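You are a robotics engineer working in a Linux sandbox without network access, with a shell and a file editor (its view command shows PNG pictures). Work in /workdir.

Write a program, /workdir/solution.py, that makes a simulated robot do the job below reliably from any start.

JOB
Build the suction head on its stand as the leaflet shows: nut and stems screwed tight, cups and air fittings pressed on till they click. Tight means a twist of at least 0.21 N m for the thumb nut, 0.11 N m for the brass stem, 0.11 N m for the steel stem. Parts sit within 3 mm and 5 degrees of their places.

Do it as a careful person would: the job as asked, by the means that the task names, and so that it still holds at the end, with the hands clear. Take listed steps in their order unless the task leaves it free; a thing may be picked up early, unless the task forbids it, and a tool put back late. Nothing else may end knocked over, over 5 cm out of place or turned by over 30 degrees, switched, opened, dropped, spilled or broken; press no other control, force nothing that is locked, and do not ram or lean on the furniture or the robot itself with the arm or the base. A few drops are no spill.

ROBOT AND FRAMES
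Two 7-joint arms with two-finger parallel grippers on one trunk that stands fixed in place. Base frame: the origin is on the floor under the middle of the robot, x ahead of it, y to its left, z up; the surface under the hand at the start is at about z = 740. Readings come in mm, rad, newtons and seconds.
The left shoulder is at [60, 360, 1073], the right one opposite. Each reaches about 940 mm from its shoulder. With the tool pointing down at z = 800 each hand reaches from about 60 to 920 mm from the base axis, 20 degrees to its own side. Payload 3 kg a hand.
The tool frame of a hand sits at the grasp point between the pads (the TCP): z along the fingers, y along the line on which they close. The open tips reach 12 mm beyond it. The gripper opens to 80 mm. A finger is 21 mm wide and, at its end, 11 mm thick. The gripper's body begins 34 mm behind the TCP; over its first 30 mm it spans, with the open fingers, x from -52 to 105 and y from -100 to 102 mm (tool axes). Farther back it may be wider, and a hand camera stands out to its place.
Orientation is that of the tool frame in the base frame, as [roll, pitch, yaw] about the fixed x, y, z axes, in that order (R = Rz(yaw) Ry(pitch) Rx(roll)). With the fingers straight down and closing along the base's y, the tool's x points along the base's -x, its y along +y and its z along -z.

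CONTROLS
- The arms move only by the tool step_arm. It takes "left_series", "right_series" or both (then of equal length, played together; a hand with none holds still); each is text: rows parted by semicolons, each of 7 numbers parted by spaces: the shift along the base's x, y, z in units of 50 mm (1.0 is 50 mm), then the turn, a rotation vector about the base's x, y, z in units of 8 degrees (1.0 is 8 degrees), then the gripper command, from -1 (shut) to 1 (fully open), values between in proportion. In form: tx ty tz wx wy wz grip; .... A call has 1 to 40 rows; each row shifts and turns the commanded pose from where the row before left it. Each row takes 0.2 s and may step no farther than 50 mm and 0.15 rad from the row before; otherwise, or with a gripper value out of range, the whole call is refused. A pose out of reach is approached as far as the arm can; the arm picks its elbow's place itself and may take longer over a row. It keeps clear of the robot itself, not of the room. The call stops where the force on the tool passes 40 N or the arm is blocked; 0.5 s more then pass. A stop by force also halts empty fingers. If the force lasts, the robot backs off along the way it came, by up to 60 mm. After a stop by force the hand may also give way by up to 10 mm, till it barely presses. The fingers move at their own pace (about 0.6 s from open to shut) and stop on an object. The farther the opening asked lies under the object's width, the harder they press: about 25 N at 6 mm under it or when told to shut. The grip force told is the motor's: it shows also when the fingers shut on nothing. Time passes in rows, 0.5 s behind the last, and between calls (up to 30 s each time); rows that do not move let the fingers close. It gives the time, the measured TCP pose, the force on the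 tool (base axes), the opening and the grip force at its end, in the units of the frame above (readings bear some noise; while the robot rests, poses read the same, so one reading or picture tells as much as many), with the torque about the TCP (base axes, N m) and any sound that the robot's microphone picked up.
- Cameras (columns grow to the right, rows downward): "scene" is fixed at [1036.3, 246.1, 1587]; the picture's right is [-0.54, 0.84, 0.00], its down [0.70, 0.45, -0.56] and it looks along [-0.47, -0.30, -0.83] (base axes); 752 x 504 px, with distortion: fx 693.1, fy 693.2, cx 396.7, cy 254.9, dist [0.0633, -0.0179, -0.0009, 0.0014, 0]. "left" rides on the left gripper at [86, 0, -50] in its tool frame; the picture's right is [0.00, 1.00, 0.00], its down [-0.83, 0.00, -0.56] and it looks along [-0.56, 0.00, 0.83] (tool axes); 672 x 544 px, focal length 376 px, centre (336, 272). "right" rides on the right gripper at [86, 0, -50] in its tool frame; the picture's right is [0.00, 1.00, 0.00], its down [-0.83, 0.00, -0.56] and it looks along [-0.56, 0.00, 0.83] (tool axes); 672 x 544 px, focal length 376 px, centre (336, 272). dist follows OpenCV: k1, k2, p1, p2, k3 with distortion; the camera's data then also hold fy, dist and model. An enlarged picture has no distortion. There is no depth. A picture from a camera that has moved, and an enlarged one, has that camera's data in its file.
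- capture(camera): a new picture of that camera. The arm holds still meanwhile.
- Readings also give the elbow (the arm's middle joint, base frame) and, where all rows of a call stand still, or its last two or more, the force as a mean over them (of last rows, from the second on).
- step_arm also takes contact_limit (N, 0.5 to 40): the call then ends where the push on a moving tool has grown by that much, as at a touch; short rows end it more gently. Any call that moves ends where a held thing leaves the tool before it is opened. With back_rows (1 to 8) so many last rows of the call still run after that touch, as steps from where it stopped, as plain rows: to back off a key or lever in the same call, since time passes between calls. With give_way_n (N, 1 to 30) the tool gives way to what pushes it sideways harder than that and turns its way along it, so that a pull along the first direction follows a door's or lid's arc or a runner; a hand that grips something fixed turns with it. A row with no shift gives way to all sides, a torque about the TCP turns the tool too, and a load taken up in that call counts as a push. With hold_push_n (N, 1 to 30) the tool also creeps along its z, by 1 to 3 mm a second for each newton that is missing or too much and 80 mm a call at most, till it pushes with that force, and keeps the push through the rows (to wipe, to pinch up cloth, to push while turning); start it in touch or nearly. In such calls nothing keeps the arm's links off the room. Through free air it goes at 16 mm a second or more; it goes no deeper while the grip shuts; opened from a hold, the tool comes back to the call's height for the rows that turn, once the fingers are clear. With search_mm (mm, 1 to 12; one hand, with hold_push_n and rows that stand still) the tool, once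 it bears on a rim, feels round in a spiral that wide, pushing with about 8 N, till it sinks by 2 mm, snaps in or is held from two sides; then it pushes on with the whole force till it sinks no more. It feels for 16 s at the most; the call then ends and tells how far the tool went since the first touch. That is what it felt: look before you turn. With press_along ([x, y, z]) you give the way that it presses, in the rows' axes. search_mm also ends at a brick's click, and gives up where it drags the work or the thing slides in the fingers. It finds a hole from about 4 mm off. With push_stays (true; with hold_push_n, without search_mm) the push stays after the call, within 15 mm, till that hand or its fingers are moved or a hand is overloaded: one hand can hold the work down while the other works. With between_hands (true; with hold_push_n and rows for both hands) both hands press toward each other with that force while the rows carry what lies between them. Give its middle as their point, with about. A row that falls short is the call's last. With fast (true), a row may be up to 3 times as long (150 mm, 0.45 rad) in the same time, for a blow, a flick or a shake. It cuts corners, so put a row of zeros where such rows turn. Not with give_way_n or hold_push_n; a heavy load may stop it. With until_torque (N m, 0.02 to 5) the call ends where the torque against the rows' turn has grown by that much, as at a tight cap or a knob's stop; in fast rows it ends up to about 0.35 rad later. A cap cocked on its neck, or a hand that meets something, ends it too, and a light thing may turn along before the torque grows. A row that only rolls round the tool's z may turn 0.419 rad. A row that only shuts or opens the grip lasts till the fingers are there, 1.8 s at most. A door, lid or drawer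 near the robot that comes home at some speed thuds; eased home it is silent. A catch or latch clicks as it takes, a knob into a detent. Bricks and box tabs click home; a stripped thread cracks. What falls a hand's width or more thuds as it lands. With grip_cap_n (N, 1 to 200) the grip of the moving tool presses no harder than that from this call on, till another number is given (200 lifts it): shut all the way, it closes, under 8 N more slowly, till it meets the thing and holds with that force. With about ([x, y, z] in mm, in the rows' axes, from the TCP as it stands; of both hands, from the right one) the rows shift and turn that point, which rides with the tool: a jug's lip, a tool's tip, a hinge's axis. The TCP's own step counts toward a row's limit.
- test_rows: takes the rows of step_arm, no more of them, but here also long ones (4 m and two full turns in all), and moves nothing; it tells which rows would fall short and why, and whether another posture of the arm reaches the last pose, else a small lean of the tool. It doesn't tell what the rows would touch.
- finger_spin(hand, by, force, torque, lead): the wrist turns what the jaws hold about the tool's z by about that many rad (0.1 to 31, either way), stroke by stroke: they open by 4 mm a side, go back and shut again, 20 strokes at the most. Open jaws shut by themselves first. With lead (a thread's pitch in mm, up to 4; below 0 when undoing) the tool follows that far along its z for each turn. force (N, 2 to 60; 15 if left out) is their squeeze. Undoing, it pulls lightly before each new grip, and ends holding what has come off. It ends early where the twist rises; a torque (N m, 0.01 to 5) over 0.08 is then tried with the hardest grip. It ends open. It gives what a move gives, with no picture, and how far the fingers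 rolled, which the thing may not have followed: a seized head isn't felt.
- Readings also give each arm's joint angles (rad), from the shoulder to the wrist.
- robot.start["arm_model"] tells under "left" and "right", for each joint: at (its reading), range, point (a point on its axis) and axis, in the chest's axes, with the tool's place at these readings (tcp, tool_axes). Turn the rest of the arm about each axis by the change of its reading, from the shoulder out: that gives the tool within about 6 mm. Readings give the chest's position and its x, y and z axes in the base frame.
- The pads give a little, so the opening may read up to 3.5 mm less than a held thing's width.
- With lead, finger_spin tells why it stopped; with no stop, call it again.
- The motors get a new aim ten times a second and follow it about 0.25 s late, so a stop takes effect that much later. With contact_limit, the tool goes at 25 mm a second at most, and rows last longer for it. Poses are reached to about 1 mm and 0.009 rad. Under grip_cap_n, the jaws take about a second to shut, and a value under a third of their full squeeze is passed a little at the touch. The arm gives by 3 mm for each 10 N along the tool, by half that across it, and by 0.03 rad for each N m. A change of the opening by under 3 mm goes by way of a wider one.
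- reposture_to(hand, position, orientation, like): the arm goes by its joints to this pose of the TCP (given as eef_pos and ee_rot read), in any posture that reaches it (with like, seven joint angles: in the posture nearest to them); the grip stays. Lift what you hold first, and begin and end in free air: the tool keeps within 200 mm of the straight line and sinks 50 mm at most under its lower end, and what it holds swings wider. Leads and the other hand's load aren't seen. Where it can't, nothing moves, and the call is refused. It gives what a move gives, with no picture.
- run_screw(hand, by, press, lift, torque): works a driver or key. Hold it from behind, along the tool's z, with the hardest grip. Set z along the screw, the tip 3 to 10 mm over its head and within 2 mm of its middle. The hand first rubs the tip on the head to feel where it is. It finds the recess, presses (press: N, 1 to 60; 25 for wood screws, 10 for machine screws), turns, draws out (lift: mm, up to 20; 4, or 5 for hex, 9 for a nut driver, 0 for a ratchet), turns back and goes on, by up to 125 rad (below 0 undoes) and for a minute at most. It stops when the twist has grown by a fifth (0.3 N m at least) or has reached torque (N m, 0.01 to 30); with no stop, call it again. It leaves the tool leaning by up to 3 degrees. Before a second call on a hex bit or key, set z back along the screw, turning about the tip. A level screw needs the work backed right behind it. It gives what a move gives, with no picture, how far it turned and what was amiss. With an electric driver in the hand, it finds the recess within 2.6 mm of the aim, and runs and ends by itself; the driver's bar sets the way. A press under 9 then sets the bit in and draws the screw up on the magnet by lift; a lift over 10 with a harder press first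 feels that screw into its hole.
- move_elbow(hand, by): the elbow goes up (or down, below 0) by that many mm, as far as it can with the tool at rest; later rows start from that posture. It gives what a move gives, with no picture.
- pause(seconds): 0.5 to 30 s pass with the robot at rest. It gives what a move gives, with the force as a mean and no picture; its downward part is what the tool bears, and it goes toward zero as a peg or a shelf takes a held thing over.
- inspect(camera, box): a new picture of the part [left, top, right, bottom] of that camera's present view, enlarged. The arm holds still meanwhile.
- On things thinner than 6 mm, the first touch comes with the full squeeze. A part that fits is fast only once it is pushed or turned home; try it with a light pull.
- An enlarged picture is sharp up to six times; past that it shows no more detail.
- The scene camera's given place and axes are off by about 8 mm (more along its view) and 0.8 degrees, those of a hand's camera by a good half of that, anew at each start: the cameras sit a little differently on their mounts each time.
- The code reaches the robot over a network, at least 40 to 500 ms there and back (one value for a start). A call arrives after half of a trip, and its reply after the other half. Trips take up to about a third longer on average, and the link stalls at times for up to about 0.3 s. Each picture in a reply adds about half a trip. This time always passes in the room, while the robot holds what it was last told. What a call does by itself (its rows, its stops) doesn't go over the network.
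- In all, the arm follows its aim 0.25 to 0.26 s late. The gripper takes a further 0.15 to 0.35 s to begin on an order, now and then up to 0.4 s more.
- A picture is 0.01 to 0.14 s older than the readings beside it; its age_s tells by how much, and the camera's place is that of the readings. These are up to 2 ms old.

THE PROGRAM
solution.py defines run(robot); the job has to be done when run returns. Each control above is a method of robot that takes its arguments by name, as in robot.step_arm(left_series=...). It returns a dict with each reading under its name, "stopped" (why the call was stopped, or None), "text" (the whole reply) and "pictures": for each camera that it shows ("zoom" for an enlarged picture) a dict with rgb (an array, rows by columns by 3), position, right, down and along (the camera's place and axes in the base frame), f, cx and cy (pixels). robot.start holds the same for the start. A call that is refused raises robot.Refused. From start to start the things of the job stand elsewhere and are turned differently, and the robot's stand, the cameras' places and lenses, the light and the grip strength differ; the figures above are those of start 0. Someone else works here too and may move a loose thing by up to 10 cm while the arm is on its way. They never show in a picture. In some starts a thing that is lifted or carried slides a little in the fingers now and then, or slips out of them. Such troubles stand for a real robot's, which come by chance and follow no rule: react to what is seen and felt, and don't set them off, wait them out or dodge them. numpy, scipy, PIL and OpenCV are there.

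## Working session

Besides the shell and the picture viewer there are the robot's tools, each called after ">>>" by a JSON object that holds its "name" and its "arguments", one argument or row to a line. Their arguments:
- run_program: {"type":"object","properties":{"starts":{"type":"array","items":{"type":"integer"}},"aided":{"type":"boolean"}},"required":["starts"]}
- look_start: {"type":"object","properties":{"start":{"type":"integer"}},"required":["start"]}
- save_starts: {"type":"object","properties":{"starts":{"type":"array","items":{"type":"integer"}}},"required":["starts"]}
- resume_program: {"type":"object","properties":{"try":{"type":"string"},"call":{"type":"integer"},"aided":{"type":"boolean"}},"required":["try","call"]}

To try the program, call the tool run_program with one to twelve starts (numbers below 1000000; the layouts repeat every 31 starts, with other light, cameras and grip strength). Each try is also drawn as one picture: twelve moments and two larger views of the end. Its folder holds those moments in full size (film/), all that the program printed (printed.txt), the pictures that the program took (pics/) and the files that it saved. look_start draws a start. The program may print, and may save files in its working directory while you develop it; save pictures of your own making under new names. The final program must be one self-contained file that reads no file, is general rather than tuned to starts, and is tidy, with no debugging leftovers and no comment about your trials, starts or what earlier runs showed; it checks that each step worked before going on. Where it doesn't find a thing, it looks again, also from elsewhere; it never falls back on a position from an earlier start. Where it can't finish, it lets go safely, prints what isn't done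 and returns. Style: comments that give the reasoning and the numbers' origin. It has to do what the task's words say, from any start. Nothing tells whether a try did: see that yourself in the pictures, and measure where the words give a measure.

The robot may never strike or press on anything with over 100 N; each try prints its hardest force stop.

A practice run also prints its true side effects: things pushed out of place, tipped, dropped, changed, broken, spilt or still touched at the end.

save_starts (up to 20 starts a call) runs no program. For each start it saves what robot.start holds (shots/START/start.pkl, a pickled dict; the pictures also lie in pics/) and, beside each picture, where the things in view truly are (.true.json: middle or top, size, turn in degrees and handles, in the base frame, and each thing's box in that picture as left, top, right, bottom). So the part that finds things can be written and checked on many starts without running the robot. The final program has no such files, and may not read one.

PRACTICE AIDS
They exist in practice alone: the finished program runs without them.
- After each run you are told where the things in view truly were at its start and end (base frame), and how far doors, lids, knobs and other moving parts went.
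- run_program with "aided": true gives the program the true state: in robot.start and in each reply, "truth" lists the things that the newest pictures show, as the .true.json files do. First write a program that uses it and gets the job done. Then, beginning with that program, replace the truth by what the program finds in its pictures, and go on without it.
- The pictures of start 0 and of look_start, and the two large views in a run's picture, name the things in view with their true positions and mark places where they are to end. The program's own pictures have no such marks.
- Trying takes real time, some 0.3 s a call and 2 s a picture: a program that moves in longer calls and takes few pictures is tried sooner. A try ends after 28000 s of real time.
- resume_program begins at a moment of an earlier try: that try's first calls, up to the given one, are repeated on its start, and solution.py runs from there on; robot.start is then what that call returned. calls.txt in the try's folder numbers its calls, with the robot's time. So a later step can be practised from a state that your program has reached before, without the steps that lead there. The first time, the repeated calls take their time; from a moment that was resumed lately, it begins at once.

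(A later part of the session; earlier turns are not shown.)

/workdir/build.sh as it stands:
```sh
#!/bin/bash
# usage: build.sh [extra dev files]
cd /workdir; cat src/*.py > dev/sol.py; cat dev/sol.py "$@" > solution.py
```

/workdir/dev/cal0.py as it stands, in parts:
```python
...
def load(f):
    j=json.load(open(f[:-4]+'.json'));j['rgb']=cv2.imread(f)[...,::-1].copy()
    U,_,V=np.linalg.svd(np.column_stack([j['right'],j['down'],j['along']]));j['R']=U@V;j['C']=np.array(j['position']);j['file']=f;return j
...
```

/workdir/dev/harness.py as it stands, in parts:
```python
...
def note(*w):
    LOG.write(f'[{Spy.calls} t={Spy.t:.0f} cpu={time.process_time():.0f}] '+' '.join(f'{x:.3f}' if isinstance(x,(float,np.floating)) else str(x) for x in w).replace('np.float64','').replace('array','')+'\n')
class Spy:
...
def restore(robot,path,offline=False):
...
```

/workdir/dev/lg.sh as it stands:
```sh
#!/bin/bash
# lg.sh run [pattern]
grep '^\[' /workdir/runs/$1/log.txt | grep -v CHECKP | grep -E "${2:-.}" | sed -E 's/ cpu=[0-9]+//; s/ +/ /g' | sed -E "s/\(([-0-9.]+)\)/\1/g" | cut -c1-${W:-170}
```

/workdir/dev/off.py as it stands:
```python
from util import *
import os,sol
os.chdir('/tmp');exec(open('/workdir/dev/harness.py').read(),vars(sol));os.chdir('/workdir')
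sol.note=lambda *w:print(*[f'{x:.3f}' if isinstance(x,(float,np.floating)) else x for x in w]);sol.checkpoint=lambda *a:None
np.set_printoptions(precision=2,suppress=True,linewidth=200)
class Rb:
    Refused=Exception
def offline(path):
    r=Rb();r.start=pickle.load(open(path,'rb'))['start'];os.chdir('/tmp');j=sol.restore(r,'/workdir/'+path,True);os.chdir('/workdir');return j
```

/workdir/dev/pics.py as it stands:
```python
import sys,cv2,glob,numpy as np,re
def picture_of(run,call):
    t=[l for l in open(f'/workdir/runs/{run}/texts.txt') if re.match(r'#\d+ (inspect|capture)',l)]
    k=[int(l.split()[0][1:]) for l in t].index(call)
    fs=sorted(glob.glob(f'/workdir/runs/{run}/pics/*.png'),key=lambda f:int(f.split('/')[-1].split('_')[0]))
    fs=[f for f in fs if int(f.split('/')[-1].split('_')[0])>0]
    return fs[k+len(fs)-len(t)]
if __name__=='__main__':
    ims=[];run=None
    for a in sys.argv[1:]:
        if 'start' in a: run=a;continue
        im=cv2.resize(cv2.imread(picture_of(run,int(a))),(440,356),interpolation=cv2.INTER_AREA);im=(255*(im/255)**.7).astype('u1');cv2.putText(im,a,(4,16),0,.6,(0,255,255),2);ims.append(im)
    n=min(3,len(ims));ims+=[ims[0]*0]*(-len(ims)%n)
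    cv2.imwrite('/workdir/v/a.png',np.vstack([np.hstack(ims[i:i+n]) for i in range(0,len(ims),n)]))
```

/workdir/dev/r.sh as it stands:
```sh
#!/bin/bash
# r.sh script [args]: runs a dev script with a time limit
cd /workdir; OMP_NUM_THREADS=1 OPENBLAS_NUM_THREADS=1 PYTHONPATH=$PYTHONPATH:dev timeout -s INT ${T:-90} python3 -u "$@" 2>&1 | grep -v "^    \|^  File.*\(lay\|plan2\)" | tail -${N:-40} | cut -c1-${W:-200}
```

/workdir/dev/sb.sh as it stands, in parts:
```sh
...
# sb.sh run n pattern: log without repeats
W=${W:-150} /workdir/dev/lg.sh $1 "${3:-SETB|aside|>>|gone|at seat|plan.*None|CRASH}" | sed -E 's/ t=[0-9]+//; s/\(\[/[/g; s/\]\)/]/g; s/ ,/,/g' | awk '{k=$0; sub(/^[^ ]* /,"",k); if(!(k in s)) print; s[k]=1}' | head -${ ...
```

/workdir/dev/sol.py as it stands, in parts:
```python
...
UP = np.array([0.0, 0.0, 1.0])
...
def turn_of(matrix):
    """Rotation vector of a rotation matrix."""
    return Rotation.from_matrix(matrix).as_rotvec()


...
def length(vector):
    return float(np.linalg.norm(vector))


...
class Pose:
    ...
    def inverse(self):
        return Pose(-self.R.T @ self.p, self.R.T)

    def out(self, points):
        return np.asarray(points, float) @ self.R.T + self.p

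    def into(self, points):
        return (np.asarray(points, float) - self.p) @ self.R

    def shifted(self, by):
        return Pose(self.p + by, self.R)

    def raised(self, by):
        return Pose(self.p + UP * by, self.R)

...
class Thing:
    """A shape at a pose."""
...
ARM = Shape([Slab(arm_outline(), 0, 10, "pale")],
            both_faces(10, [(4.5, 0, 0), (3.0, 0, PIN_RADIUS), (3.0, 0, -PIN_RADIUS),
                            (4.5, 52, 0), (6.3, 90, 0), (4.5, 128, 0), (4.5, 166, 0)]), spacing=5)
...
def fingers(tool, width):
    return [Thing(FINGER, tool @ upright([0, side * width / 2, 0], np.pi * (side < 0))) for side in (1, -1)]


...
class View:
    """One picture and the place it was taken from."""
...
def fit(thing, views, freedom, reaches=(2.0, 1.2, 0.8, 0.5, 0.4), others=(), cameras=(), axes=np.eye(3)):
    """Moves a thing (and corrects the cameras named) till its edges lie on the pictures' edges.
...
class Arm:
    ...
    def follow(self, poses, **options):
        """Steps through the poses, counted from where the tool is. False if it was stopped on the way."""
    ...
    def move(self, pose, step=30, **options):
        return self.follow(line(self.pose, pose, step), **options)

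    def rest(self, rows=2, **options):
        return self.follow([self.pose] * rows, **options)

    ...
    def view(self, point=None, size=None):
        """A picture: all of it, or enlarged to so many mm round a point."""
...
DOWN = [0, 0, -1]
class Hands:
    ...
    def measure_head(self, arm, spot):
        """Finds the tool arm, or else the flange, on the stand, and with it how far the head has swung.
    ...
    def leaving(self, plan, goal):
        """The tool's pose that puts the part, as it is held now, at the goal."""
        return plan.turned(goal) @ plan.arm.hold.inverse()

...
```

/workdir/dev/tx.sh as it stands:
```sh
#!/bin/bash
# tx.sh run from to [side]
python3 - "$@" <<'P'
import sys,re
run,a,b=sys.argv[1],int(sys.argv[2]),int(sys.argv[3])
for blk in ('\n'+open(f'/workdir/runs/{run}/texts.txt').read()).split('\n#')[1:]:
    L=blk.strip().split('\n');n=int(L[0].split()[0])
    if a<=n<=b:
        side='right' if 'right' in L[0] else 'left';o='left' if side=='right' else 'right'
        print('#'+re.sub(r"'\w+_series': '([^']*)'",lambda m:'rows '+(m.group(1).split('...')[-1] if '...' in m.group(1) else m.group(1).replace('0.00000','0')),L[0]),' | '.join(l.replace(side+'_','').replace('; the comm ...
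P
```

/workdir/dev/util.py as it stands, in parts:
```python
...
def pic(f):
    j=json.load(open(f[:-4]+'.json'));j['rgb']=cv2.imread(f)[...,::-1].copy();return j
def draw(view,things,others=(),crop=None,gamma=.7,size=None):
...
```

```bash
cd /workdir; W=130 dev/lg.sh 025_start34 | sed -n '/^\[81 /,/^\[101 /p' | sed -E 's/ t=[0-9]+//'; echo;  W=130 dev/lg.sh 025_start46 | sed -n '/^\[79 /,/^\[93 /p'| sed -E 's/ t=[0-9]+//'; echo; W=130 dev/lg.sh 025_start45 | sed -n '/^\[146 /,/^\[160 /p'| sed -E 's/ t=[0-9]+//'; python3 dev/pics.py 025_start34 88 025_start36 89 025_start37 98 025_start39 89 025_start45 146 025_start46 79
```

```text
[81] sight tool arm [ 0.49 -0.01 0. ] 0.001 0.992 0.583
[84] width 44.300 45.181 [-0.6 0.42 -0.86] 200
[86] hold tool arm 0.000 [-0.03 -0.81 0.09] -0.011 0.556 0.247 44.300
[88] hold tool arm 0.000 [-0. 0.11 0. ] 0.001 0.606 0.269 44.300
[91] lower tool arm [-0.28 0.3 20.51] [-0.2 -0.9 -2.2] True
[92] wiggle [-0.28 0.1 12.61] [-3.2 -2.7 0.5] None
[93] search [-1.28 -0.1 -0.29] [-1.83 -1.46 2.9 ] stopped in row 5 (right hand): it sank and bears again, or is held from tw
[97] head [-0.64 0.13 -0. ] 0.013 0.015 0.884
[99] sight tool arm [-0.61 0.03 -0. ] 0.000 0.920 0.603
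[99] plan washer ('left', 0.57, ([ 0., 0., -1.]), 0, ([ 0. , 0. , 13.3]), (45.8, ([ 0., 0., 50.])), (45.8, ([ 0., 0., 50.]))
[102] sight washer [ 0.82 0.07 -0. ] -0.000 0.912 0.489
[105] width 30.400 31.800 [-0.24 0.14 -0.86] 200
[107] hold washer 0.000 [0. 0. 0.11] 0.000 0.818 0.434 30.400
[110] head [-0.17 1.42 -0. ] 0.015 0.021 0.788
[111] hold washer 0.000 [ 0. 0. -0.07] 0.000 0.740 0.490 30.400
[116] lower washer [ 0.73 -0.28 -0.35] [-2.1 -0.8 1.7] False
[120] head [ 0.11 0.97 -0. ] 0.021 0.013 0.695
[121] sight washer [ 0.1 1.34 -0. ] -0.000 0.919 0.541
[121] plan thumb nut None
[121] aside thumb nut 7 ('right', 2.73, ([-0.43, 0. , -0.9 ]), ([ 0. , 0. , 20.8]), ([ 712. , -108. , 739.95]), 0.0, 0.0, (4
[124] sight thumb nut [ 0.43 1.15 -0. ] 0.000 0.788 0.506
[127] width 28.600 29.200 [ 0.5 -0.24 -0.14] 200
[129] hold thumb nut 0.000 [-0. 0. 0.16] -0.000 0.429 0.527 28.600
[129] hold thumb nut -1.500 [0. 0. 0.32] -0.000 0.444 0.525 28.600
[132] put down thumb nut [-0.35 1.03 -0.51] [-0.3 0. 1.5] True
[135] sight thumb nut [ 1.48 0.39 -0. ] -0.000 0.841 0.587
[135] plan thumb nut ('right', 0.0, ([ 0., 0., -1.]), 0, ([ 0. , 0. , 19.5]), (43.2, ([ 0., 0., 50.])), (43.2, ([ 0., 0., 50
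[137] sight thumb nut [-0.25 -0.4 -0. ] 0.000 0.837 0.606
[140] width 28.700 29.200 [ 0.02 -0.12 -0.45] 200
[142] hold thumb nut 0.000 [ 0. -0. -0.34] -0.000 0.470 0.540 28.700
[145] head [-0.08 0.61 -0. ] 0.013 0.013 0.906
[146] hold thumb nut 0.000 [ 0. -0. -0.03] -0.000 0.541 0.537 28.700
[151] lower thumb nut [ 0.22 -0.47 7.52] [ 0.5 -2.3 -0.8] True
[152] spin [-0.08 -0.97 4.22] 44.900 fingers rolled: 18.5 strokes: 7
[153] spin [ 0.22 -0.77 1.72] 44.900 fingers rolled: 15.533 strokes: 6
[154] spin [-0.18 -0.97 1.22] 44.800 fingers rolled: 4.363 strokes: 4 stopped: the twist at the wrist rose to the torque ask
[156] twist 0.020 0.000 28.300 -0.051 stopped in row 4 (right hand): the torque grew by the amount asked; the commanded pose
[161] head [-0.52 -0.22 -0. ] 0.013 0.006 0.890
[162] sight thumb nut [-0.13 -0.66 0. ] -0.000 0.809 0.605
[162] plan brass stem ('right', 0.0, ([ 0., 0., -1.]), 0, ([ 0. , 0. , 31.5]), (35.6, ([ 0., 0., 50.])), (35.6, ([ 0., 0., 5
[164] sight brass stem [ 1.07 -1.25 -0. ] -0.000 0.821 0.516
[167] width 20.500 21.600 [-0.6 0.49 0.07] 200
[169] hold brass stem 0.000 [ 0. 0. -0.3] 0.000 0.439 0.420 20.500
[172] head [-0.18 -0.71 -0. ] 0.006 0.008 0.793
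[173] hold brass stem 0.000 [-0. 0. -0.21] 0.000 0.487 0.436 20.500
[176] lower brass stem [0.27 0.39 5.76] [ 0.7 0.2 -0.8] True
[177] search [ 0.77 -1.61 3.26] [-0.5 -0.5 6.73] None
[178] spin [-0.13 -3.01 0.66] 32.700 fingers rolled: 18.5 strokes: 7
[179] spin [-0.23 -2.91 -0.54] 32.700 fingers rolled: 6.789 strokes: 5 stopped: the twist at the wrist rose to the torque as
[181] twist -0.020 -0.150 20.700 -0.034 stopped in row 3 (right hand): the torque grew by the amount asked; the commanded po
[186] head [ 0.11 0.04 -0. ] 0.008 0.030 0.881
[187] sight brass stem [ 0.3 -0.09 -0. ] -0.000 0.766 0.500
[187] plan steel stem ('right', 0.0, ([ 0., 0., -1.]), 0, ([ 0. , 0. , 31.5]), (31.6, ([ 0., 0., 50.])), (31.6, ([ 0., 0., 5
[189] sight steel stem [ 0.56 -1.09 -0. ] 0.000 0.792 0.435
[192] width 16.300 17.600 [ 0.13 -1.54 -0.23] 200
[194] hold steel stem 0.000 [ 0. 0. -0.44] -0.000 0.467 0.437 16.800
[197] head [-0.1 -1.02 0. ] 0.030 0.028 0.800
[198] hold steel stem 0.000 [ 0. 0. -0.18] -0.000 0.486 0.390 16.800
[203] lower steel stem [0.63 0.8 5.96] [-0.9 0. -0.4] True
[204] search [-0.07 -3.3 3.06] [-1.04 -0.43 7.04] stopped in row 5 (right hand): it sank and bears again, or is held from tw
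[205] spin [ 0.23 -0.3 -0.04] 26.800 fingers rolled: 15.865 strokes: 8
[207] twist -0.010 -0.010 16.300 -0.044 stopped in row 4 (right hand): the torque grew by the amount asked; the commanded po
[212] head [-0.24 -0.83 0. ] 0.028 0.031 0.902
[213] sight steel stem [-0.4 -1.22 0. ] -0.000 0.868 0.479
[213] plan black cup ('left', 0.4, ([ 0., 0., -1.]), 0, ([ 0., 0., 25.]), (47.8, ([ 0., 0., 50.])), (47.8, ([ 0., 0., 50.]))
[214] elbow [ 1.19 0.48 -0.49 1.98 0.32 0.74 1.83] True None
[216] unwound [ 0.49 -0.11 -0.07 2.02 -0.01 1.23 -0.18] [ 540.1 -150.1 1140.4] None
[219] sight black cup [ 0.97 -0.19 -0. ] 0.000 0.968 0.630
[222] width 31.700 33.800 [-0.12 0.82 -1.28] 200
[224] hold black cup 0.000 [-0. -0. 0.32] -0.000 0.835 0.600 31.700
[227] head [ 0.05 -0.23 -0. ] 0.031 0.033 0.836
[228] hold black cup 0.000 [-0. -0. -0.03] -0.000 0.793 0.611 31.700
[231] >> heard: snap
[231] lower black cup [-0.16 0.08 -0.98] [ 1.8 0.4 -1.2] False
[233] plan orange cup ('left', 0.0, ([ 0., 0., -1.]), 0, ([ 0., 0., 25.]), (37.8, ([ 0., 0., 50.])), (37.8, ([ 0., 0., 50.])
[235] sight orange cup [ 0.61 0.01 -0. ] 0.000 0.957 0.649
[238] width 21.700 23.800 [-0.32 -0.49 1.06] 200
[240] hold orange cup 0.000 [ 0. -0. 0.33] -0.000 0.769 0.542 21.600
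[243] head [-1.12 -0.26 -0. ] 0.033 0.035 0.779
[244] hold orange cup 0.000 [ 0. 0. -0.02] -0.000 0.789 0.549 21.600
[249] lower orange cup [0.21 0.04 0.3 ] [3. 0.3 0. ] True
[251] plan inner air fitting ('left', 1.52, ([-0.3 , 0. , -0.96]), 0, ([ 3. , 0. , 25.6]), (27.6, ([ 0., 0., 50.])), (27.6, 
[253] sight inner air fitting [ 0.73 -1.5 0. ] -0.000 0.943 0.467
[256] width 12.700 13.600 [ 1.03 -0.63 1.06] 200
[258] hold inner air fitting 0.000 [-0. -0. -0.01] 0.000 0.728 0.495 12.700
[261] head [-0.4 -0.01 0. ] 0.035 0.036 0.927
[262] hold inner air fitting 0.000 [-0. 0. -0.04] -0.000 0.733 0.476 12.700
[265] lower inner air fitting [ 0.16 -0.23 -0.77] [ 0.6 -1.4 -1.5] True
[267] plan outer air fitting ('right', 8.8, ([-0.87, 0. , -0.5 ]), 0, ([ 6. , 0. , 27.6]), (27.6, ([ 0., 0., 50.])), (17.6, 
[270] sight outer air fitting [ 0.28 -0.62 0. ] 0.000 0.889 0.246
[270] SETBACK the outer air fitting isn't where it should be
[276] search outer air fitting 0.386 [616.92 -25.54 741.17] 0.000
[276] plan outer air fitting ('right', 8.4, ([-0.87, 0. , -0.5 ]), 0, ([ 6. , 0. , 27.6]), (27.6, ([ 0., 0., 50.])), (17.6, 
[278] sight outer air fitting [ 0.36 -0.73 0. ] -0.000 0.922 0.259
[281] width 12.400 13.600 [ 1.12 -1.03 -0.67] 200
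[283] hold outer air fitting 0.000 [-0. -0. 0.24] -0.000 0.528 0.260 12.400
[286] head [-0.22 -0.63 0. ] 0.036 0.022 0.869
[287] hold outer air fitting 0.000 [-0. -0. 0.14] -0.000 0.549 0.230 12.400
[287] hold outer air fitting -1.500 [-0. -0. 1.65] -0.000 0.604 0.227 12.400
[292] lower outer air fitting [ 0.17 0.13 -0.01] [-0.4 -0.3 -1.9] True
[297] head [-0.31 0.08 0. ] 0.022 0.019 0.869
[300] centred [ 0.21 -0.27 -0.25] [-0.11 -0.97 0.3 ] 22.100
[305] head [-0.34 0.19 0. ] 0.019 0.005 0.946
[311] at seat? black cup [-0.37 0.12 -0.87] -0.000 0.936 0.611
[311] at seat? orange cup [-0.38 0.28 0.78] 0.000 0.961 0.693
[311] at seat? inner air fitting [-0.96 -0.22 0.04] 0.000 0.861 0.514
[311] at seat? outer air fitting [-0.98 0.61 0.51] 0.000 0.787 0.460

[79] hold tool arm 0.000 [-0.02 0.02 -0.05] 0.000 0.621 0.484 44.400
[84] lower tool arm [-0.22 0.13 5.37] [-0.4 -0.8 -1.6] True
[85] wiggle [ 0.78 -0.87 -0.23] [-0.5 -0.4 -1.4] None
[89] head [ 0.56 -0.02 0. ] -0.043 -0.017 0.836
[91] sight tool arm [ 0.58 -0.05 0. ] -0.000 0.821 0.596
[91] plan washer ('left', 0.0, ([ 0., 0., -1.]), 0, ([ 0. , 0. , 13.3]), (45.8, ([ 0., 0., 50.])), (45.8, ([ 0., 0., 50.])))
[93] sight washer [-1.38 1.25 -0. ] 0.000 0.941 0.459

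[146] hold tool arm 0.000 [ 0. 0.06 -0.02] 0.001 0.836 0.342 42.500
[151] lower tool arm [-1.31 -0.03 3.79] [ 0.7 0.1 -2. ] True
[152] wiggle [-1.51 -2.13 -0.81] [-0.1 1.5 2.7] None
[156] head [-1.27 -0.21 -0. ] -0.052 -0.015 0.832
[158] sight tool arm [-1.17 -0.12 -0. ] 0.001 0.844 0.567
[158] plan washer ('right', 0.0, ([ 0., 0., -1.]), 0, ([ 0. , 0. , 13.3]), (45.8, ([ 0., 0., 50.])), (45.8, ([ 0., 0., 50.])
[160] sight washer [-0.78 0.25 -0. ] -0.000 0.912 0.507
```

View /workdir/v/a.png

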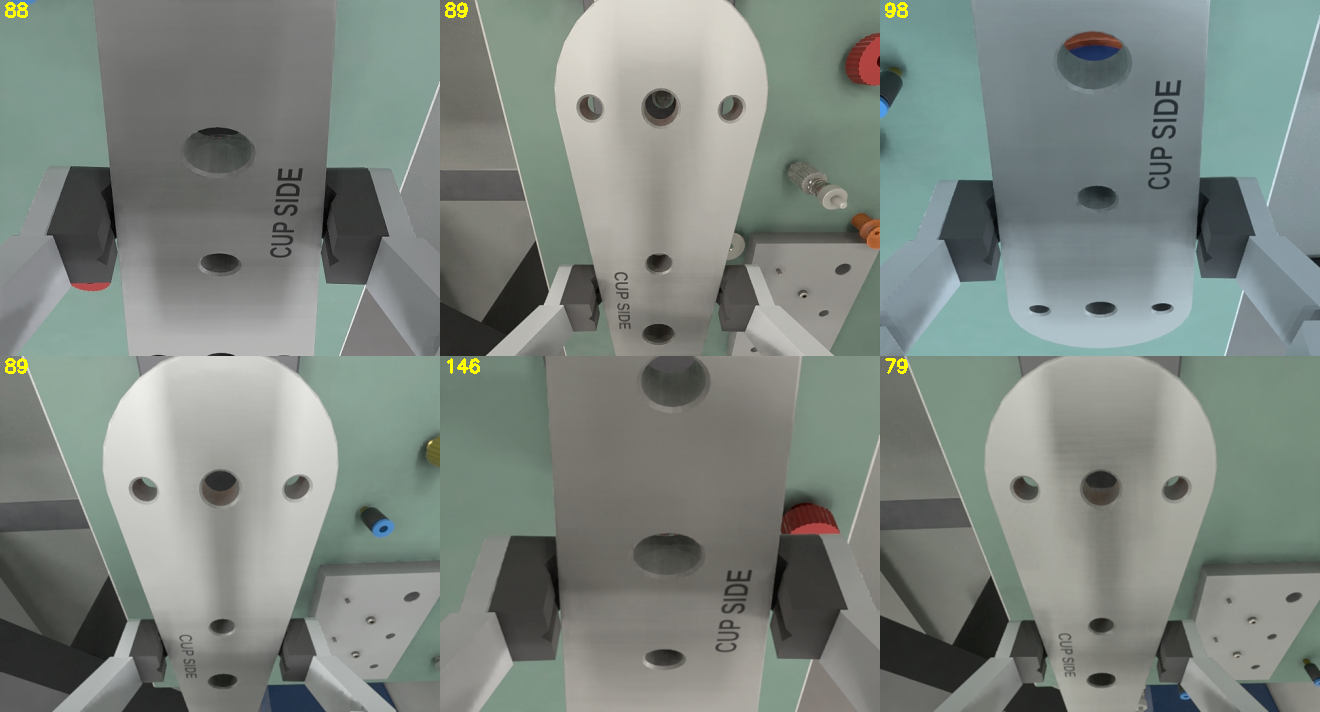

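```bash
cd /workdir; python3 -c "
import json,glob
f=sorted(glob.glob('shots/3/pics/*scene*.true.json'))[0]
for t in json.load(open(f))['things']:
    if t['name'] in('tool arm','tool flange','spacer'): print(t)
"; grep -h "CHECKPOINT over tool arm" runs/025_start{34,39,40,46}/log.txt; dev/tx.sh 025_start34 89 93 m; head -3 runs/025_start34/calls.txt | cut -c1-200
```

```text
{'name': 'tool flange', 'centre': [708.0, -50.0, 772.0], 'size': [56.0, 56.0, 64.0], 'yaw': 19.0, 'tilt': 0, 'foot_top_z': [740.0, 804.0], 'box': [252, 328, 296, 372]}
{'name': 'spacer', 'centre': [722.0, 125.0, 747.0], 'size': [52.0, 52.0, 14.0], 'yaw': 153.0, 'tilt': 0, 'foot_top_z': [740.0, 754.0], 'box': [375, 382, 416, 425]}
{'name': 'tool arm', 'centre': [766.0, -134.0, 745.0], 'size': [207.0, 54.0, 10.0], 'yaw': 179.0, 'tilt': 0, 'foot_top_z': [740.0, 750.0], 'box': [142, 302, 242, 445]}
[88 t=142 cpu=32] CHECKPOINT over tool arm
[89 t=188 cpu=37] CHECKPOINT over tool arm
[105 t=230 cpu=58] CHECKPOINT over tool arm
[133 t=317 cpu=60] CHECKPOINT over tool arm
[161 t=417 cpu=63] CHECKPOINT over tool arm
[190 t=518 cpu=66] CHECKPOINT over tool arm
[219 t=610 cpu=68] CHECKPOINT over tool arm
[245 t=703 cpu=70] CHECKPOINT over tool arm
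[274 t=784 cpu=73] CHECKPOINT over tool arm
[303 t=872 cpu=75] CHECKPOINT over tool arm
[332 t=974 cpu=78] CHECKPOINT over tool arm
[79 t=158 cpu=51] CHECKPOINT over tool arm
#89 step_arm {rows x3, 'contact_limit': 6} time_s: 144.1 | eef_pos: [617.8, 48.8, 848.3] | ee_rot: [3.136, 0.002, -3.12] | contact_force: [-0.5, 0.8, -3.1] | moment: [0.02, 0.0, -0.02] | gripper_width: 44.3 | finger_force: 38.0
#90 step_arm {rows x2} time_s: 145.1 | eef_pos: [617.2, 49.7, 848.9] | ee_rot: [3.136, 0.002, -3.12] | contact_force: [-0.8, 0.4, -3.0] | moment: [0.0, 0.01, 0.03] | gripper_width: 44.3 | finger_force: 38.6
#91 step_arm {rows x13, 'contact_limit': 5} time_s: 147.1 | eef_pos: [617.2, 50.2, 834.8] | ee_rot: [3.138, -0.004, -3.121] | contact_force: [-0.2, -0.9, -2.2] | moment: [0.01, -0.03, -0.04] | gripper_width: 43.9 | finger_force: 37.9 | stopped in row 7 (right hand): the force on the tool changed by as much as was asked
#92 step_arm {rows x16, 'hold_push_n': 4, 'press_along': [0, 0, -1], 'give_way_n': 4} time_s: 150.9 | eef_pos: [617.2, 50.0, 826.9] | ee_rot: [3.141, -0.007, -3.126] | contact_force: [-3.2, -2.7, 0.5] | moment: [-0.02, 0.09, -0.12] | gripper_width: 43.9 | finger_force: 37.8
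#93 step_arm {rows .x5, 'hold_push_n': 8, 'search_mm': 3, 'press_along': [0, 0, -1]} time_s: 154.9 | eef_pos: [616.2, 49.8, 814.0] | ee_rot: [3.141, 0.0, -3.124] | contact_force: [0.9, 0.5, -2.4] | mean force: [-1.83, -1.46, 2.9] | moment: [-0.02, 0.01, 0.0] | gripper_width: 43.9 | finger_force: 37.3 | the right tool went since the first touch: [-1.2, -0.5, -5.2] | stopped in row 5 (right hand): it sank and bears again, or is held from two sides
1 1.2 s step_arm
2 2.4 s step_arm
3 3.5 s step_arm
```

```bash
cd /workdir; cat > dev/x8.py <<'E'

def run(robot):
    import traceback
    job=restore(robot,'/workdir/runs/RUN/state_CALL.pkl');b=job.bench;H=job.hands;arm=b.working;part=arm.load;plan=arm.plan
    def hold(tag,free=True):
        side=np.sign(arm.hold.p[0])
        V=[arm.view(part.pose.out([10 if side>0 else 120,0,10]),110)]+([arm.view()] if side<0 else [])
        pose=V[0].tool@arm.hold;t=Thing(ARM,pose)
        s=fit(t,V,[3,1,1.5,.01,.05,.02],(3,2,1.2,.8,.5,.4),axes=pose.R)
        d=pose.inverse()@t.pose;note(tag,'hub',d.p,'turn',turn_of(d.R)*1000,s)
        arm.hold=V[0].tool.inverse()@t.pose;part.pose=arm.pose@arm.hold
    def settle(seat):
        for _ in range(4):
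            off=(seat.p-(arm.pose@arm.hold).p)*[1,1,0]
            if length(off)<.3: break
            arm.follow([arm.pose.shifted(off)]*2)
    try:
        hold('first')
        seat=b.seat(part);tool=H.leaving(plan,seat)
        arm.move(tool.raised(50).shifted(seat.R[:,0]*45))
        off=H.measure_head(arm,seat.p+UP*25);seat=b.seat(part).shifted(off)
        tool=H.leaving(plan,seat)
        for o in OFFS:
            s=seat.shifted(seat.R@np.r_[o,0])
            tool=H.leaving(plan,s)
            arm.move(tool.raised(36),8);settle(s);arm.rest(3);f0=arm.force;m0=arm.moment
            if o==OFFS[0]: hold('low');settle(s)
            def tell(tag): note(tag,o,'hub',seat.into((arm.pose@arm.hold).p),'F',(arm.force-f0)@seat.R,'M',(arm.moment-m0)@seat.R,arm.width,(arm.stopped or '')[-50:])
            arm.move(arm.pose.raised(-24),2,contact_limit=2);tell('lower')
            if arm.stopped:
                arm.rest(3);tell(' rest')
                arm.rest(10,hold_push_n=2,give_way_n=1,press_along=DOWN);tell(' soft')
            arm.move(arm.pose.raised(36-seat.into((arm.pose@arm.hold).p)[2]),3,contact_limit=6)
            hold(' after')
    except Exception: note('CRASH',traceback.format_exc()[-400:])
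OFFS=[(0,0),(1.2,0),(-1.2,0),(0,1.2),(0,-1.2),(2,0),(-2,0),(0,2),(0,-2)]
E
sed 's/RUN/025_start39/; s/CALL/89/' dev/x8.py > /tmp/x.py; ./build.sh dev/harness.py /tmp/x.py
```

```text
(no output)
```

>>> {"name": "resume_program", "arguments": {
  "try": "025_start39",
  "call": 89
}}

```text
start 39: the program ran to its end; ended at 336 s after 99 calls; force stops 0; side effects: sh arm is still touched; picture: runs/026_start39/film.png
truly, at the start (base frame, mm): tool flange middle [824.0, 74.0, 772.0], turned 38.0 degrees; spacer middle [550.0, 227.0, 747.0], turned -30.0 degrees; tool arm middle [768.0, 209.0, 745.0], turned -130.0 degrees; thick washer middle [752.0, -4.0, 744.0], turned 94.0 degrees; brass stem middle [675.0, 45.0, 770.0], turned 118.0 degrees; suction cup middle [698.0, 190.0, 753.0], turned 67.0 degrees; steel stem middle [569.0, -224.0, 770.0], turned 67.0 degrees; suction cup middle [624.0, 239.0, 753.0], turned 178.0 degrees; air fitting middle [628.0, -89.0, 754.0], turned -71.0 degrees; air fitting middle [517.0, 90.0, 764.0], turned 81.0 degrees; thumb nut middle [671.0, 316.0, 749.0], turned 85.0 degrees; leaflet middle [848.0, -172.0, 873.0], turned -139.0 degrees
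truly, at the end (base frame, mm): tool flange middle [590.0, 167.0, 802.0], turned -135.0 degrees; spacer middle [591.0, 167.0, 795.0], turned -134.0 degrees; tool arm middle [535.0, 117.0, 839.0], turned -135.0 degrees; thick washer middle [752.0, -4.0, 744.0], turned 94.0 degrees; brass stem middle [675.0, 45.0, 770.0], turned 118.0 degrees; suction cup middle [698.0, 190.0, 753.0], turned 67.0 degrees; steel stem middle [569.0, -224.0, 770.0], turned 67.0 degrees; suction cup middle [624.0, 239.0, 753.0], turned 178.0 degrees; air fitting middle [628.0, -89.0, 754.0], turned -71.0 degrees; air fitting middle [616.0, 36.0, 755.0], turned 156.0 degrees; thumb nut middle [671.0, 316.0, 749.0], turned 85.0 degrees; leaflet middle [848.0, -172.0, 873.0], turned -139.0 degrees
```

```bash
cd /workdir; W=150 dev/lg.sh 026_start39 | sed -E 's/ t=[0-9]+//'
```

```text
[90] first hub [ 0.94 -0.02 -2.75] turn [-1.78 -7.41 0.11] 0.946
[93] head [-1.5 -1.5 0. ] -0.037 -0.050 0.000
[100] low hub [-0.02 0.01 0.03] turn [-1.29 1.23 -0.22] 0.966
[104] lower (0, 0) hub [-0.36 -0.38 20.46] F [ 1.19 0.85 -0.01] M [-0.06 -0. -0.03] 45.000 es on the row's line, as far along as the tool got
[105] rest (0, 0) hub [-0.36 -0.09 20.46] F [ 0.2 -0.33 1.52] M [-0.04 0.09 -0.06] 45.000 
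[106] soft (0, 0) hub [-0.36 -0.22 20.46] F [ 0.6 -0.08 2.06] M [-0.05 0.06 -0. ] 45.000 
[108] after hub [-0.6 0.38 1.57] turn [-0.33 27.75 -7.58] 0.251
[115] lower (1.2, 0) hub [ 1.54 0.3 19.39] F [ 0.5 -0.3 -0.53] M [ 0.02 -0.04 0.01] 45.000 es on the row's line, as far along as the tool got
[116] rest (1.2, 0) hub [ 1.78 -0.17 19.09] F [0.39 0.65 0.46] M [-0.01 0.02 -0.06] 45.000 
[117] soft (1.2, 0) hub [ 1.12 -0.29 17.89] F [0.34 0.49 1.36] M [-0.03 -0.14 -0.07] 45.000 
[119] after hub [-0.28 0.26 -0.12] turn [ 0.02 -7.88 -5.61] 0.247
[126] lower (-1.2, 0) hub [ 0.06 0.22 20.16] F [-0.4 -0.31 -0.23] M [-0. 0.04 0.02] 45.000 es on the row's line, as far along as the tool got
[127] rest (-1.2, 0) hub [ 0.12 0.29 20.26] F [ 0.23 -0.34 -0.16] M [ 0.01 -0.04 0.07] 45.000 
[128] soft (-1.2, 0) hub [-0.2 0.19 15.94] F [ 0.24 -0.08 0.8 ] M [-0. -0.11 0.02] 45.000 
[130] after hub [ 0.36 0.52 -0.21] turn [-0.23 1.41 -9.71] 0.259
[137] lower (0, 1.2) hub [ 0.28 1.87 12.26] F [-0.11 0.32 1.24] M [-0.05 -0.08 -0.01] 45.000 
[139] after hub [ 0.01 -0.21 -0.04] turn [-0.58 -2.03 2.21] 0.241
[146] lower (0, -1.2) hub [-0.68 -1.28 20.73] F [-0.45 0.32 -0.21] M [-0.03 0.03 -0.02] 44.900 es on the row's line, as far along as the tool go
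[147] rest (0, -1.2) hub [-0.75 -1.2 20.94] F [ 0.26 -0.22 -0.28] M [-0.03 0.04 0.01] 44.900 
[148] soft (0, -1.2) hub [-0.75 -1.06 20.64] F [ 0.23 -0.25 2.21] M [-0.03 0.07 -0.01] 44.900 
[150] after hub [-0.11 0.4 0.35] turn [-0.18 7.42 -4.91] 0.239
[155] lower (2, 0) hub [ 2.77 -0.11 19.49] F [-0.92 0.05 0.33] M [-0.01 -0.01 -0.02] 44.900 es on the row's line, as far along as the tool got
[156] rest (2, 0) hub [ 2.76 0.03 19.59] F [-0.2 -0.03 0.16] M [-0.01 -0. 0.01] 44.900 
[157] soft (2, 0) hub [ 2.82 0.53 19.09] F [0.18 0.18 2.53] M [ 0.02 -0.03 -0.03] 44.900 
[159] after hub [0.48 0.63 0.97] turn [-0.53 7.84 -8.27] 0.211
[162] lower (-2, 0) hub [-2.58 -0.4 21.27] F [-0.71 -0.09 2.28] M [ 0.01 0.02 -0.02] 44.900 es on the row's line, as far along as the tool got
[163] rest (-2, 0) hub [-2.5 -0.46 21.27] F [ 0.44 -0.3 1.46] M [ 0.02 -0.01 -0.03] 44.900 
[164] soft (-2, 0) hub [-2.5 -0.46 21.27] F [ 0.24 -0.14 1.41] M [ 0.01 -0.01 0. ] 44.900 
[166] after hub [0.16 0.13 1.12] turn [-0.15 16.56 -2.62] 0.241
[173] lower (0, 2) hub [ 0.99 2.04 19.27] F [ 0.18 -0.01 -0.08] M [-0.05 0.01 -0.01] 44.900 es on the row's line, as far along as the tool got
[174] rest (0, 2) hub [ 0.99 2.04 19.27] F [ 0.18 -0.04 0.24] M [-0.01 -0.01 0.02] 44.900 
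[175] soft (0, 2) hub [ 1.5 1.92 14.95] F [-0. 0.08 0.89] M [-0. -0.08 0.06] 44.900 
[177] after hub [-0.58 -0.19 0.45] turn [ 0.53 6.18 -0.76] 0.238
[184] lower (0, -2) hub [ 0.47 -1.91 21.08] F [0.08 0.02 0.11] M [ 0.02 0.01 -0.02] 44.900 es on the row's line, as far along as the tool got
[185] rest (0, -2) hub [ 0.47 -1.64 21.28] F [-0.04 -0.31 0.13] M [ 0.05 -0.02 -0.03] 44.900 
[186] soft (0, -2) hub [ 0.46 -1.48 20.99] F [ 0.07 -0.13 2.1 ] M [ 0.05 0.04 -0.02] 44.900 
[188] after hub [ 0.06 -0.3 1.99] turn [ 0.38 33.82 4.87] 0.261
```

```bash
cd /workdir; grep -n "inspect\|capture" runs/026_start39/texts.txt | head -8 | cut -c1-80; ls runs/026_start39/pics | head; python3 dev/pics.py 026_start39 90 92 93 100 108 139
```

```text
1:#90 inspect {'camera': 'left', 'box': [7, 0, 666, 533]}
24:#92 inspect {'camera': 'left', 'box': [21, 0, 640, 501]}
26:#93 capture {'camera': 'left'}
156:#100 inspect {'camera': 'left', 'box': [7, 0, 666, 533]}
310:#108 inspect {'camera': 'left', 'box': [7, 0, 666, 533]}
529:#119 inspect {'camera': 'left', 'box': [9, 0, 668, 533]}
748:#130 inspect {'camera': 'left', 'box': [10, 0, 669, 533]}
920:#139 inspect {'camera': 'left', 'box': [13, 0, 671, 533]}
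110_zoom.json
110_zoom.png
111_zoom.json
111_zoom.png
113_zoom.json
113_zoom.png
114_left.json
114_left.png
122_zoom.json
122_zoom.png
```

View /workdir/v/a.png

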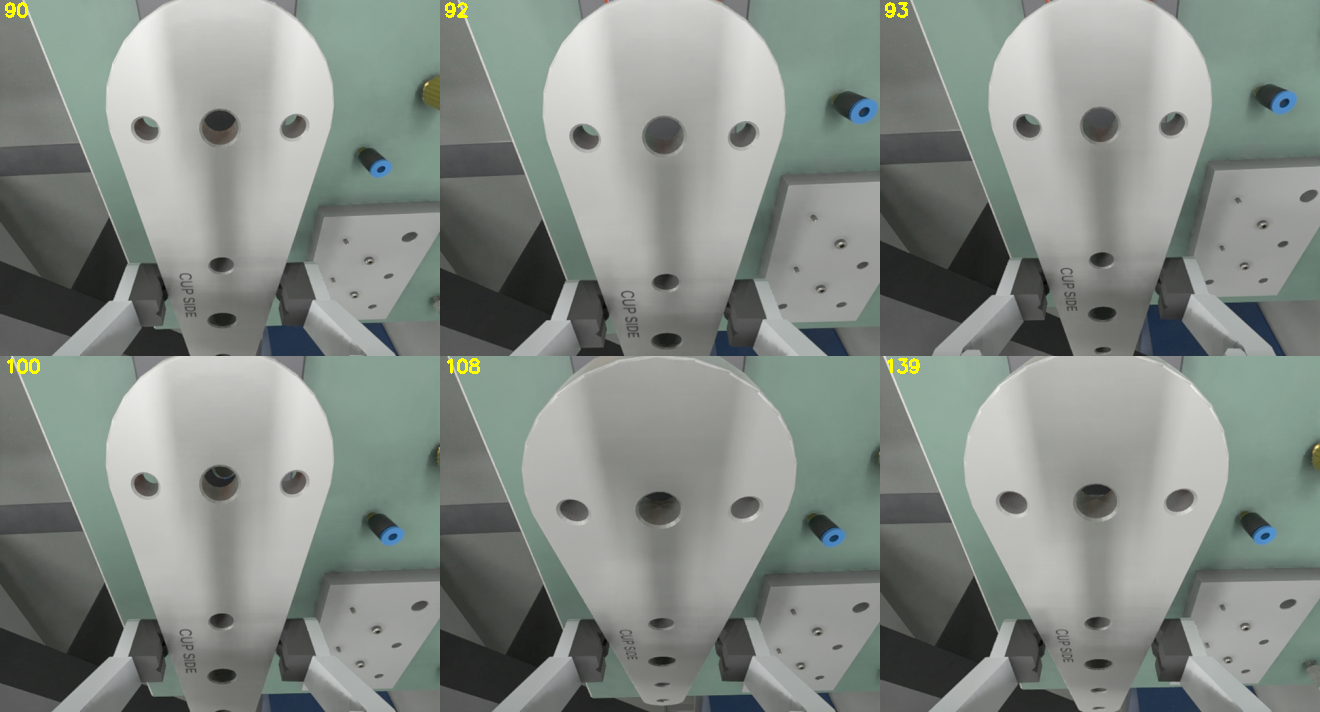

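```bash
cd /workdir; cat > dev/x8.py <<'E'

def run(robot):
    import traceback
    job=restore(robot,'/workdir/runs/RUN/state_CALL.pkl');b=job.bench;H=job.hands;arm=b.working;part=arm.load;plan=arm.plan
    try:
        seat=b.seat(part);tool=H.leaving(plan,seat);rng=np.random.default_rng(1);D=[];F=[];S=[]
        for k in range(10):
            arm.move(tool.raised(38+k*.73).shifted(np.r_[rng.uniform(-2,2,2),0]))
            v=arm.view(part.pose.out([10 if arm.hold.p[0]>0 else 120,0,10]),110)
            T={t['name']:t for t in Spy.truth}
            t=T['tool arm'];pose=v.tool@arm.hold
            D.append((np.array(t['centre'])-pose.out([76.5,0,5]))@pose.R)
            th=Thing(ARM,pose);s=fit(th,[v],[3,1,1.5,.01,.05,.02],(3,2,1.2,.8,.5,.4),axes=pose.R)
            F.append((np.array(t['centre'])-th.pose.out([76.5,0,5]))@pose.R)
            if k<3: note(t['foot_top_z'],t['tilt'],t['yaw'],np.degrees(pose.yaw),'fit',pose.into(th.pose.p),turn_of(pose.R.T@th.pose.R)*1000,s,T.get('tool flange'))
        note('truth-believed',np.mean(D,0),np.std(D,0));note('truth-fit',np.mean(F,0),np.std(F,0));note('seat',seat.p,arm.camera.shift,'taken',arm.taken.p,'hold',arm.hold.p)
    except Exception: note('CRASH',traceback.format_exc()[-400:])
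E
sed 's/RUN/025_start39/; s/CALL/89/' dev/x8.py > /tmp/x.py; ./build.sh dev/harness.py /tmp/x.py
```

```text
(no output)
```

>>> {"name": "resume_program", "arguments": {
  "try": "025_start39",
  "call": 89,
  "aided": true
}}

```text
start 39: the program ran to its end; ended at 201 s after 20 calls; force stops 0; side effects: sh arm is still touched; picture: runs/027_start39/film.png
truly, at the start (base frame, mm): tool flange middle [824.0, 74.0, 772.0], turned 38.0 degrees; spacer middle [550.0, 227.0, 747.0], turned -30.0 degrees; tool arm middle [768.0, 209.0, 745.0], turned -130.0 degrees; thick washer middle [752.0, -4.0, 744.0], turned 94.0 degrees; brass stem middle [675.0, 45.0, 770.0], turned 118.0 degrees; suction cup middle [698.0, 190.0, 753.0], turned 67.0 degrees; steel stem middle [569.0, -224.0, 770.0], turned 67.0 degrees; suction cup middle [624.0, 239.0, 753.0], turned 178.0 degrees; air fitting middle [628.0, -89.0, 754.0], turned -71.0 degrees; air fitting middle [517.0, 90.0, 764.0], turned 81.0 degrees; thumb nut middle [671.0, 316.0, 749.0], turned 85.0 degrees; leaflet middle [848.0, -172.0, 873.0], turned -139.0 degrees
truly, at the end (base frame, mm): tool flange middle [591.0, 166.0, 802.0], turned -135.0 degrees; spacer middle [591.0, 166.0, 795.0], turned -134.0 degrees; tool arm middle [533.0, 114.0, 850.0], turned -137.0 degrees; thick washer middle [752.0, -4.0, 744.0], turned 94.0 degrees; brass stem middle [675.0, 45.0, 770.0], turned 118.0 degrees; suction cup middle [698.0, 190.0, 753.0], turned 67.0 degrees; steel stem middle [569.0, -224.0, 770.0], turned 67.0 degrees; suction cup middle [624.0, 239.0, 753.0], turned 178.0 degrees; air fitting middle [628.0, -89.0, 754.0], turned -71.0 degrees; air fitting middle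 [616.0, 36.0, 755.0], turned 156.0 degrees; thumb nut middle [671.0, 316.0, 749.0], turned 85.0 degrees; leaflet middle [848.0, -172.0, 873.0], turned -139.0 degrees
```

```bash
cd /workdir; W=250 dev/lg.sh 027_start39 | sed -E 's/ t=[0-9]+//'; sed 's/RUN/025_start46/; s/CALL/79/' dev/x8.py > /tmp/x.py; ./build.sh dev/harness.py /tmp/x.py
```

```text
[91] [838.0, 849.0] 0 -137.000 -136.874 fit [ 0.93 -0.02 -2.73] [-1.93 -6.91 0.05] 0.931 {'name': 'tool flange', 'centre': [591.0, 166.0, 802.0], 'size': [56.0, 56.0, 64.0], 'yaw': -135.0, 'tilt': 0, 'foot_top_z': [770.0, 834.0]}
[93] [840.0, 851.0] 0 -137.000 -136.882 fit [ 0.93 -0.02 -2.73] [-1.89 -6.71 0.1 ] 0.926 {'name': 'tool flange', 'centre': [591.0, 166.0, 802.0], 'size': [56.0, 56.0, 64.0], 'yaw': -135.0, 'tilt': 0, 'foot_top_z': [770.0, 834.0]}
[95] [839.0, 850.0] 0 -137.000 -137.380 fit [ 0.91 -0.02 -2.71] [-1.72 -6.6 0.11] 0.941 {'name': 'tool flange', 'centre': [591.0, 166.0, 802.0], 'size': [56.0, 56.0, 64.0], 'yaw': -135.0, 'tilt': 0, 'foot_top_z': [770.0, 834.0]}
[109] truth-believed [ 0.73 0.07 -0.93] [0.29 0.21 0.22]
[109] truth-fit [-0.15 0.08 1.29] [0.29 0.21 0.22]
[109] seat [590.41 166.68 802.09] [-0.57 0.67 -0.85] taken [66.29 -0. 12.02] hold [66.29 -0.15 12.86]
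```

>>> {"name": "resume_program", "arguments": {
  "try": "025_start46",
  "call": 79,
  "aided": true
}}

```text
start 46: the program ran to its end; ended at 166 s after 20 calls; force stops 0; side effects: sh arm is still touched; picture: runs/028_start46/film.png
truly, at the start (base frame, mm): tool flange middle [874.0, 191.0, 772.0], turned -12.0 degrees; spacer middle [636.0, 71.0, 747.0], turned -121.0 degrees; tool arm middle [785.0, 51.0, 745.0], turned -120.0 degrees; thick washer middle [720.0, 349.0, 744.0], turned 24.0 degrees; brass stem middle [671.0, -68.0, 770.0], turned -109.0 degrees; suction cup middle [613.0, 245.0, 752.0], turned -75.0 degrees; steel stem middle [403.0, -62.0, 770.0], turned 122.0 degrees; suction cup middle [458.0, -178.0, 753.0], turned 141.0 degrees; air fitting middle [555.0, -213.0, 754.0], turned -108.0 degrees; air fitting middle [426.0, -125.0, 754.0], turned 4.0 degrees; thumb nut middle [382.0, 50.0, 749.0], turned 42.0 degrees; leaflet middle [833.0, -175.0, 873.0], turned -127.0 degrees
truly, at the end (base frame, mm): tool flange middle [590.0, 166.0, 802.0], turned 46.0 degrees; spacer middle [590.0, 166.0, 795.0], turned -134.0 degrees; tool arm middle [534.0, 115.0, 852.0], turned -137.0 degrees; thick washer middle [720.0, 349.0, 744.0], turned 24.0 degrees; brass stem middle [671.0, -68.0, 770.0], turned -109.0 degrees; suction cup middle [613.0, 245.0, 752.0], turned -75.0 degrees; steel stem middle [403.0, -62.0, 770.0], turned 122.0 degrees; suction cup middle [458.0, -178.0, 753.0], turned 141.0 degrees; air fitting middle [555.0, -213.0, 754.0], turned -108.0 degrees; air fitting middle [426.0, -125.0, 754.0], turned 4.0 degrees; thumb nut middle [382.0, 50.0, 749.0], turned 42.0 degrees; leaflet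 middle [833.0, -176.0, 873.0], turned -127.0 degrees
```

```bash
cd /workdir; W=250 dev/lg.sh 028_start46 | sed -E 's/ t=[0-9]+//'
```

```text
[81] [840.0, 851.0] 0 -137.000 -137.568 fit [-0.81 0.24 -1.26] [ 2.65 -5.64 2.58] 0.948 {'name': 'tool flange', 'centre': [590.0, 166.0, 802.0], 'size': [56.0, 56.0, 64.0], 'yaw': 46.0, 'tilt': 0, 'foot_top_z': [770.0, 834.0]}
[83] [840.0, 851.0] 0 -137.000 -137.577 fit [-0.8 0.24 -1.26] [ 2.59 -5.9 2.44] 0.933 {'name': 'tool flange', 'centre': [590.0, 166.0, 802.0], 'size': [56.0, 56.0, 64.0], 'yaw': 46.0, 'tilt': 0, 'foot_top_z': [770.0, 834.0]}
[85] [840.0, 850.0] 0 -137.000 -137.569 fit [-0.81 0.24 -1.25] [ 2.71 -5.4 2.63] 0.943 {'name': 'tool flange', 'centre': [590.0, 166.0, 802.0], 'size': [56.0, 56.0, 64.0], 'yaw': 46.0, 'tilt': 0, 'foot_top_z': [770.0, 834.0]}
[99] truth-believed [-1.32 -0.03 1.43] [0.24 0.37 0.26]
[99] truth-fit [-0.48 -0.46 2.27] [0.24 0.38 0.27]
[99] seat [591.33 165.97 800.56] [-0.27 0.44 -0.78] taken [66.9 -0. 13.73] hold [66.9 0.57 13.77]
```

```bash
cd /workdir; cat > dev/h1.py <<'E'
from off import *
from pics import picture_of
def hv(run,call,state):
    j=offline(f'runs/{state}');b=j.bench;arm=b.working
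    v=View(pic(picture_of(run,call)),arm.camera);v.screens=fingers(v.tool,arm.width);return j,arm,v
if __name__=='__main__':
  ims=[]
  for run,call,st in(('026_start39',100,'025_start39/state_89.pkl'),('028_start46',81,'025_start46/state_79.pkl')):
    j,arm,v=hv(run,call,st);pose=v.tool@arm.hold;t=Thing(ARM,pose);s=fit(t,[v],[3,1,1.5,.01,.05,.02],(3,2,1.2,.8,.5,.4),axes=pose.R)
    ims.append(draw(v,[t],crop=(t.pose.out([0,0,10]),62),size=700))
  cv2.imwrite('v/a.png',np.hstack(ims))
E
dev/r.sh dev/h1.py
```

```text
(no output)
```

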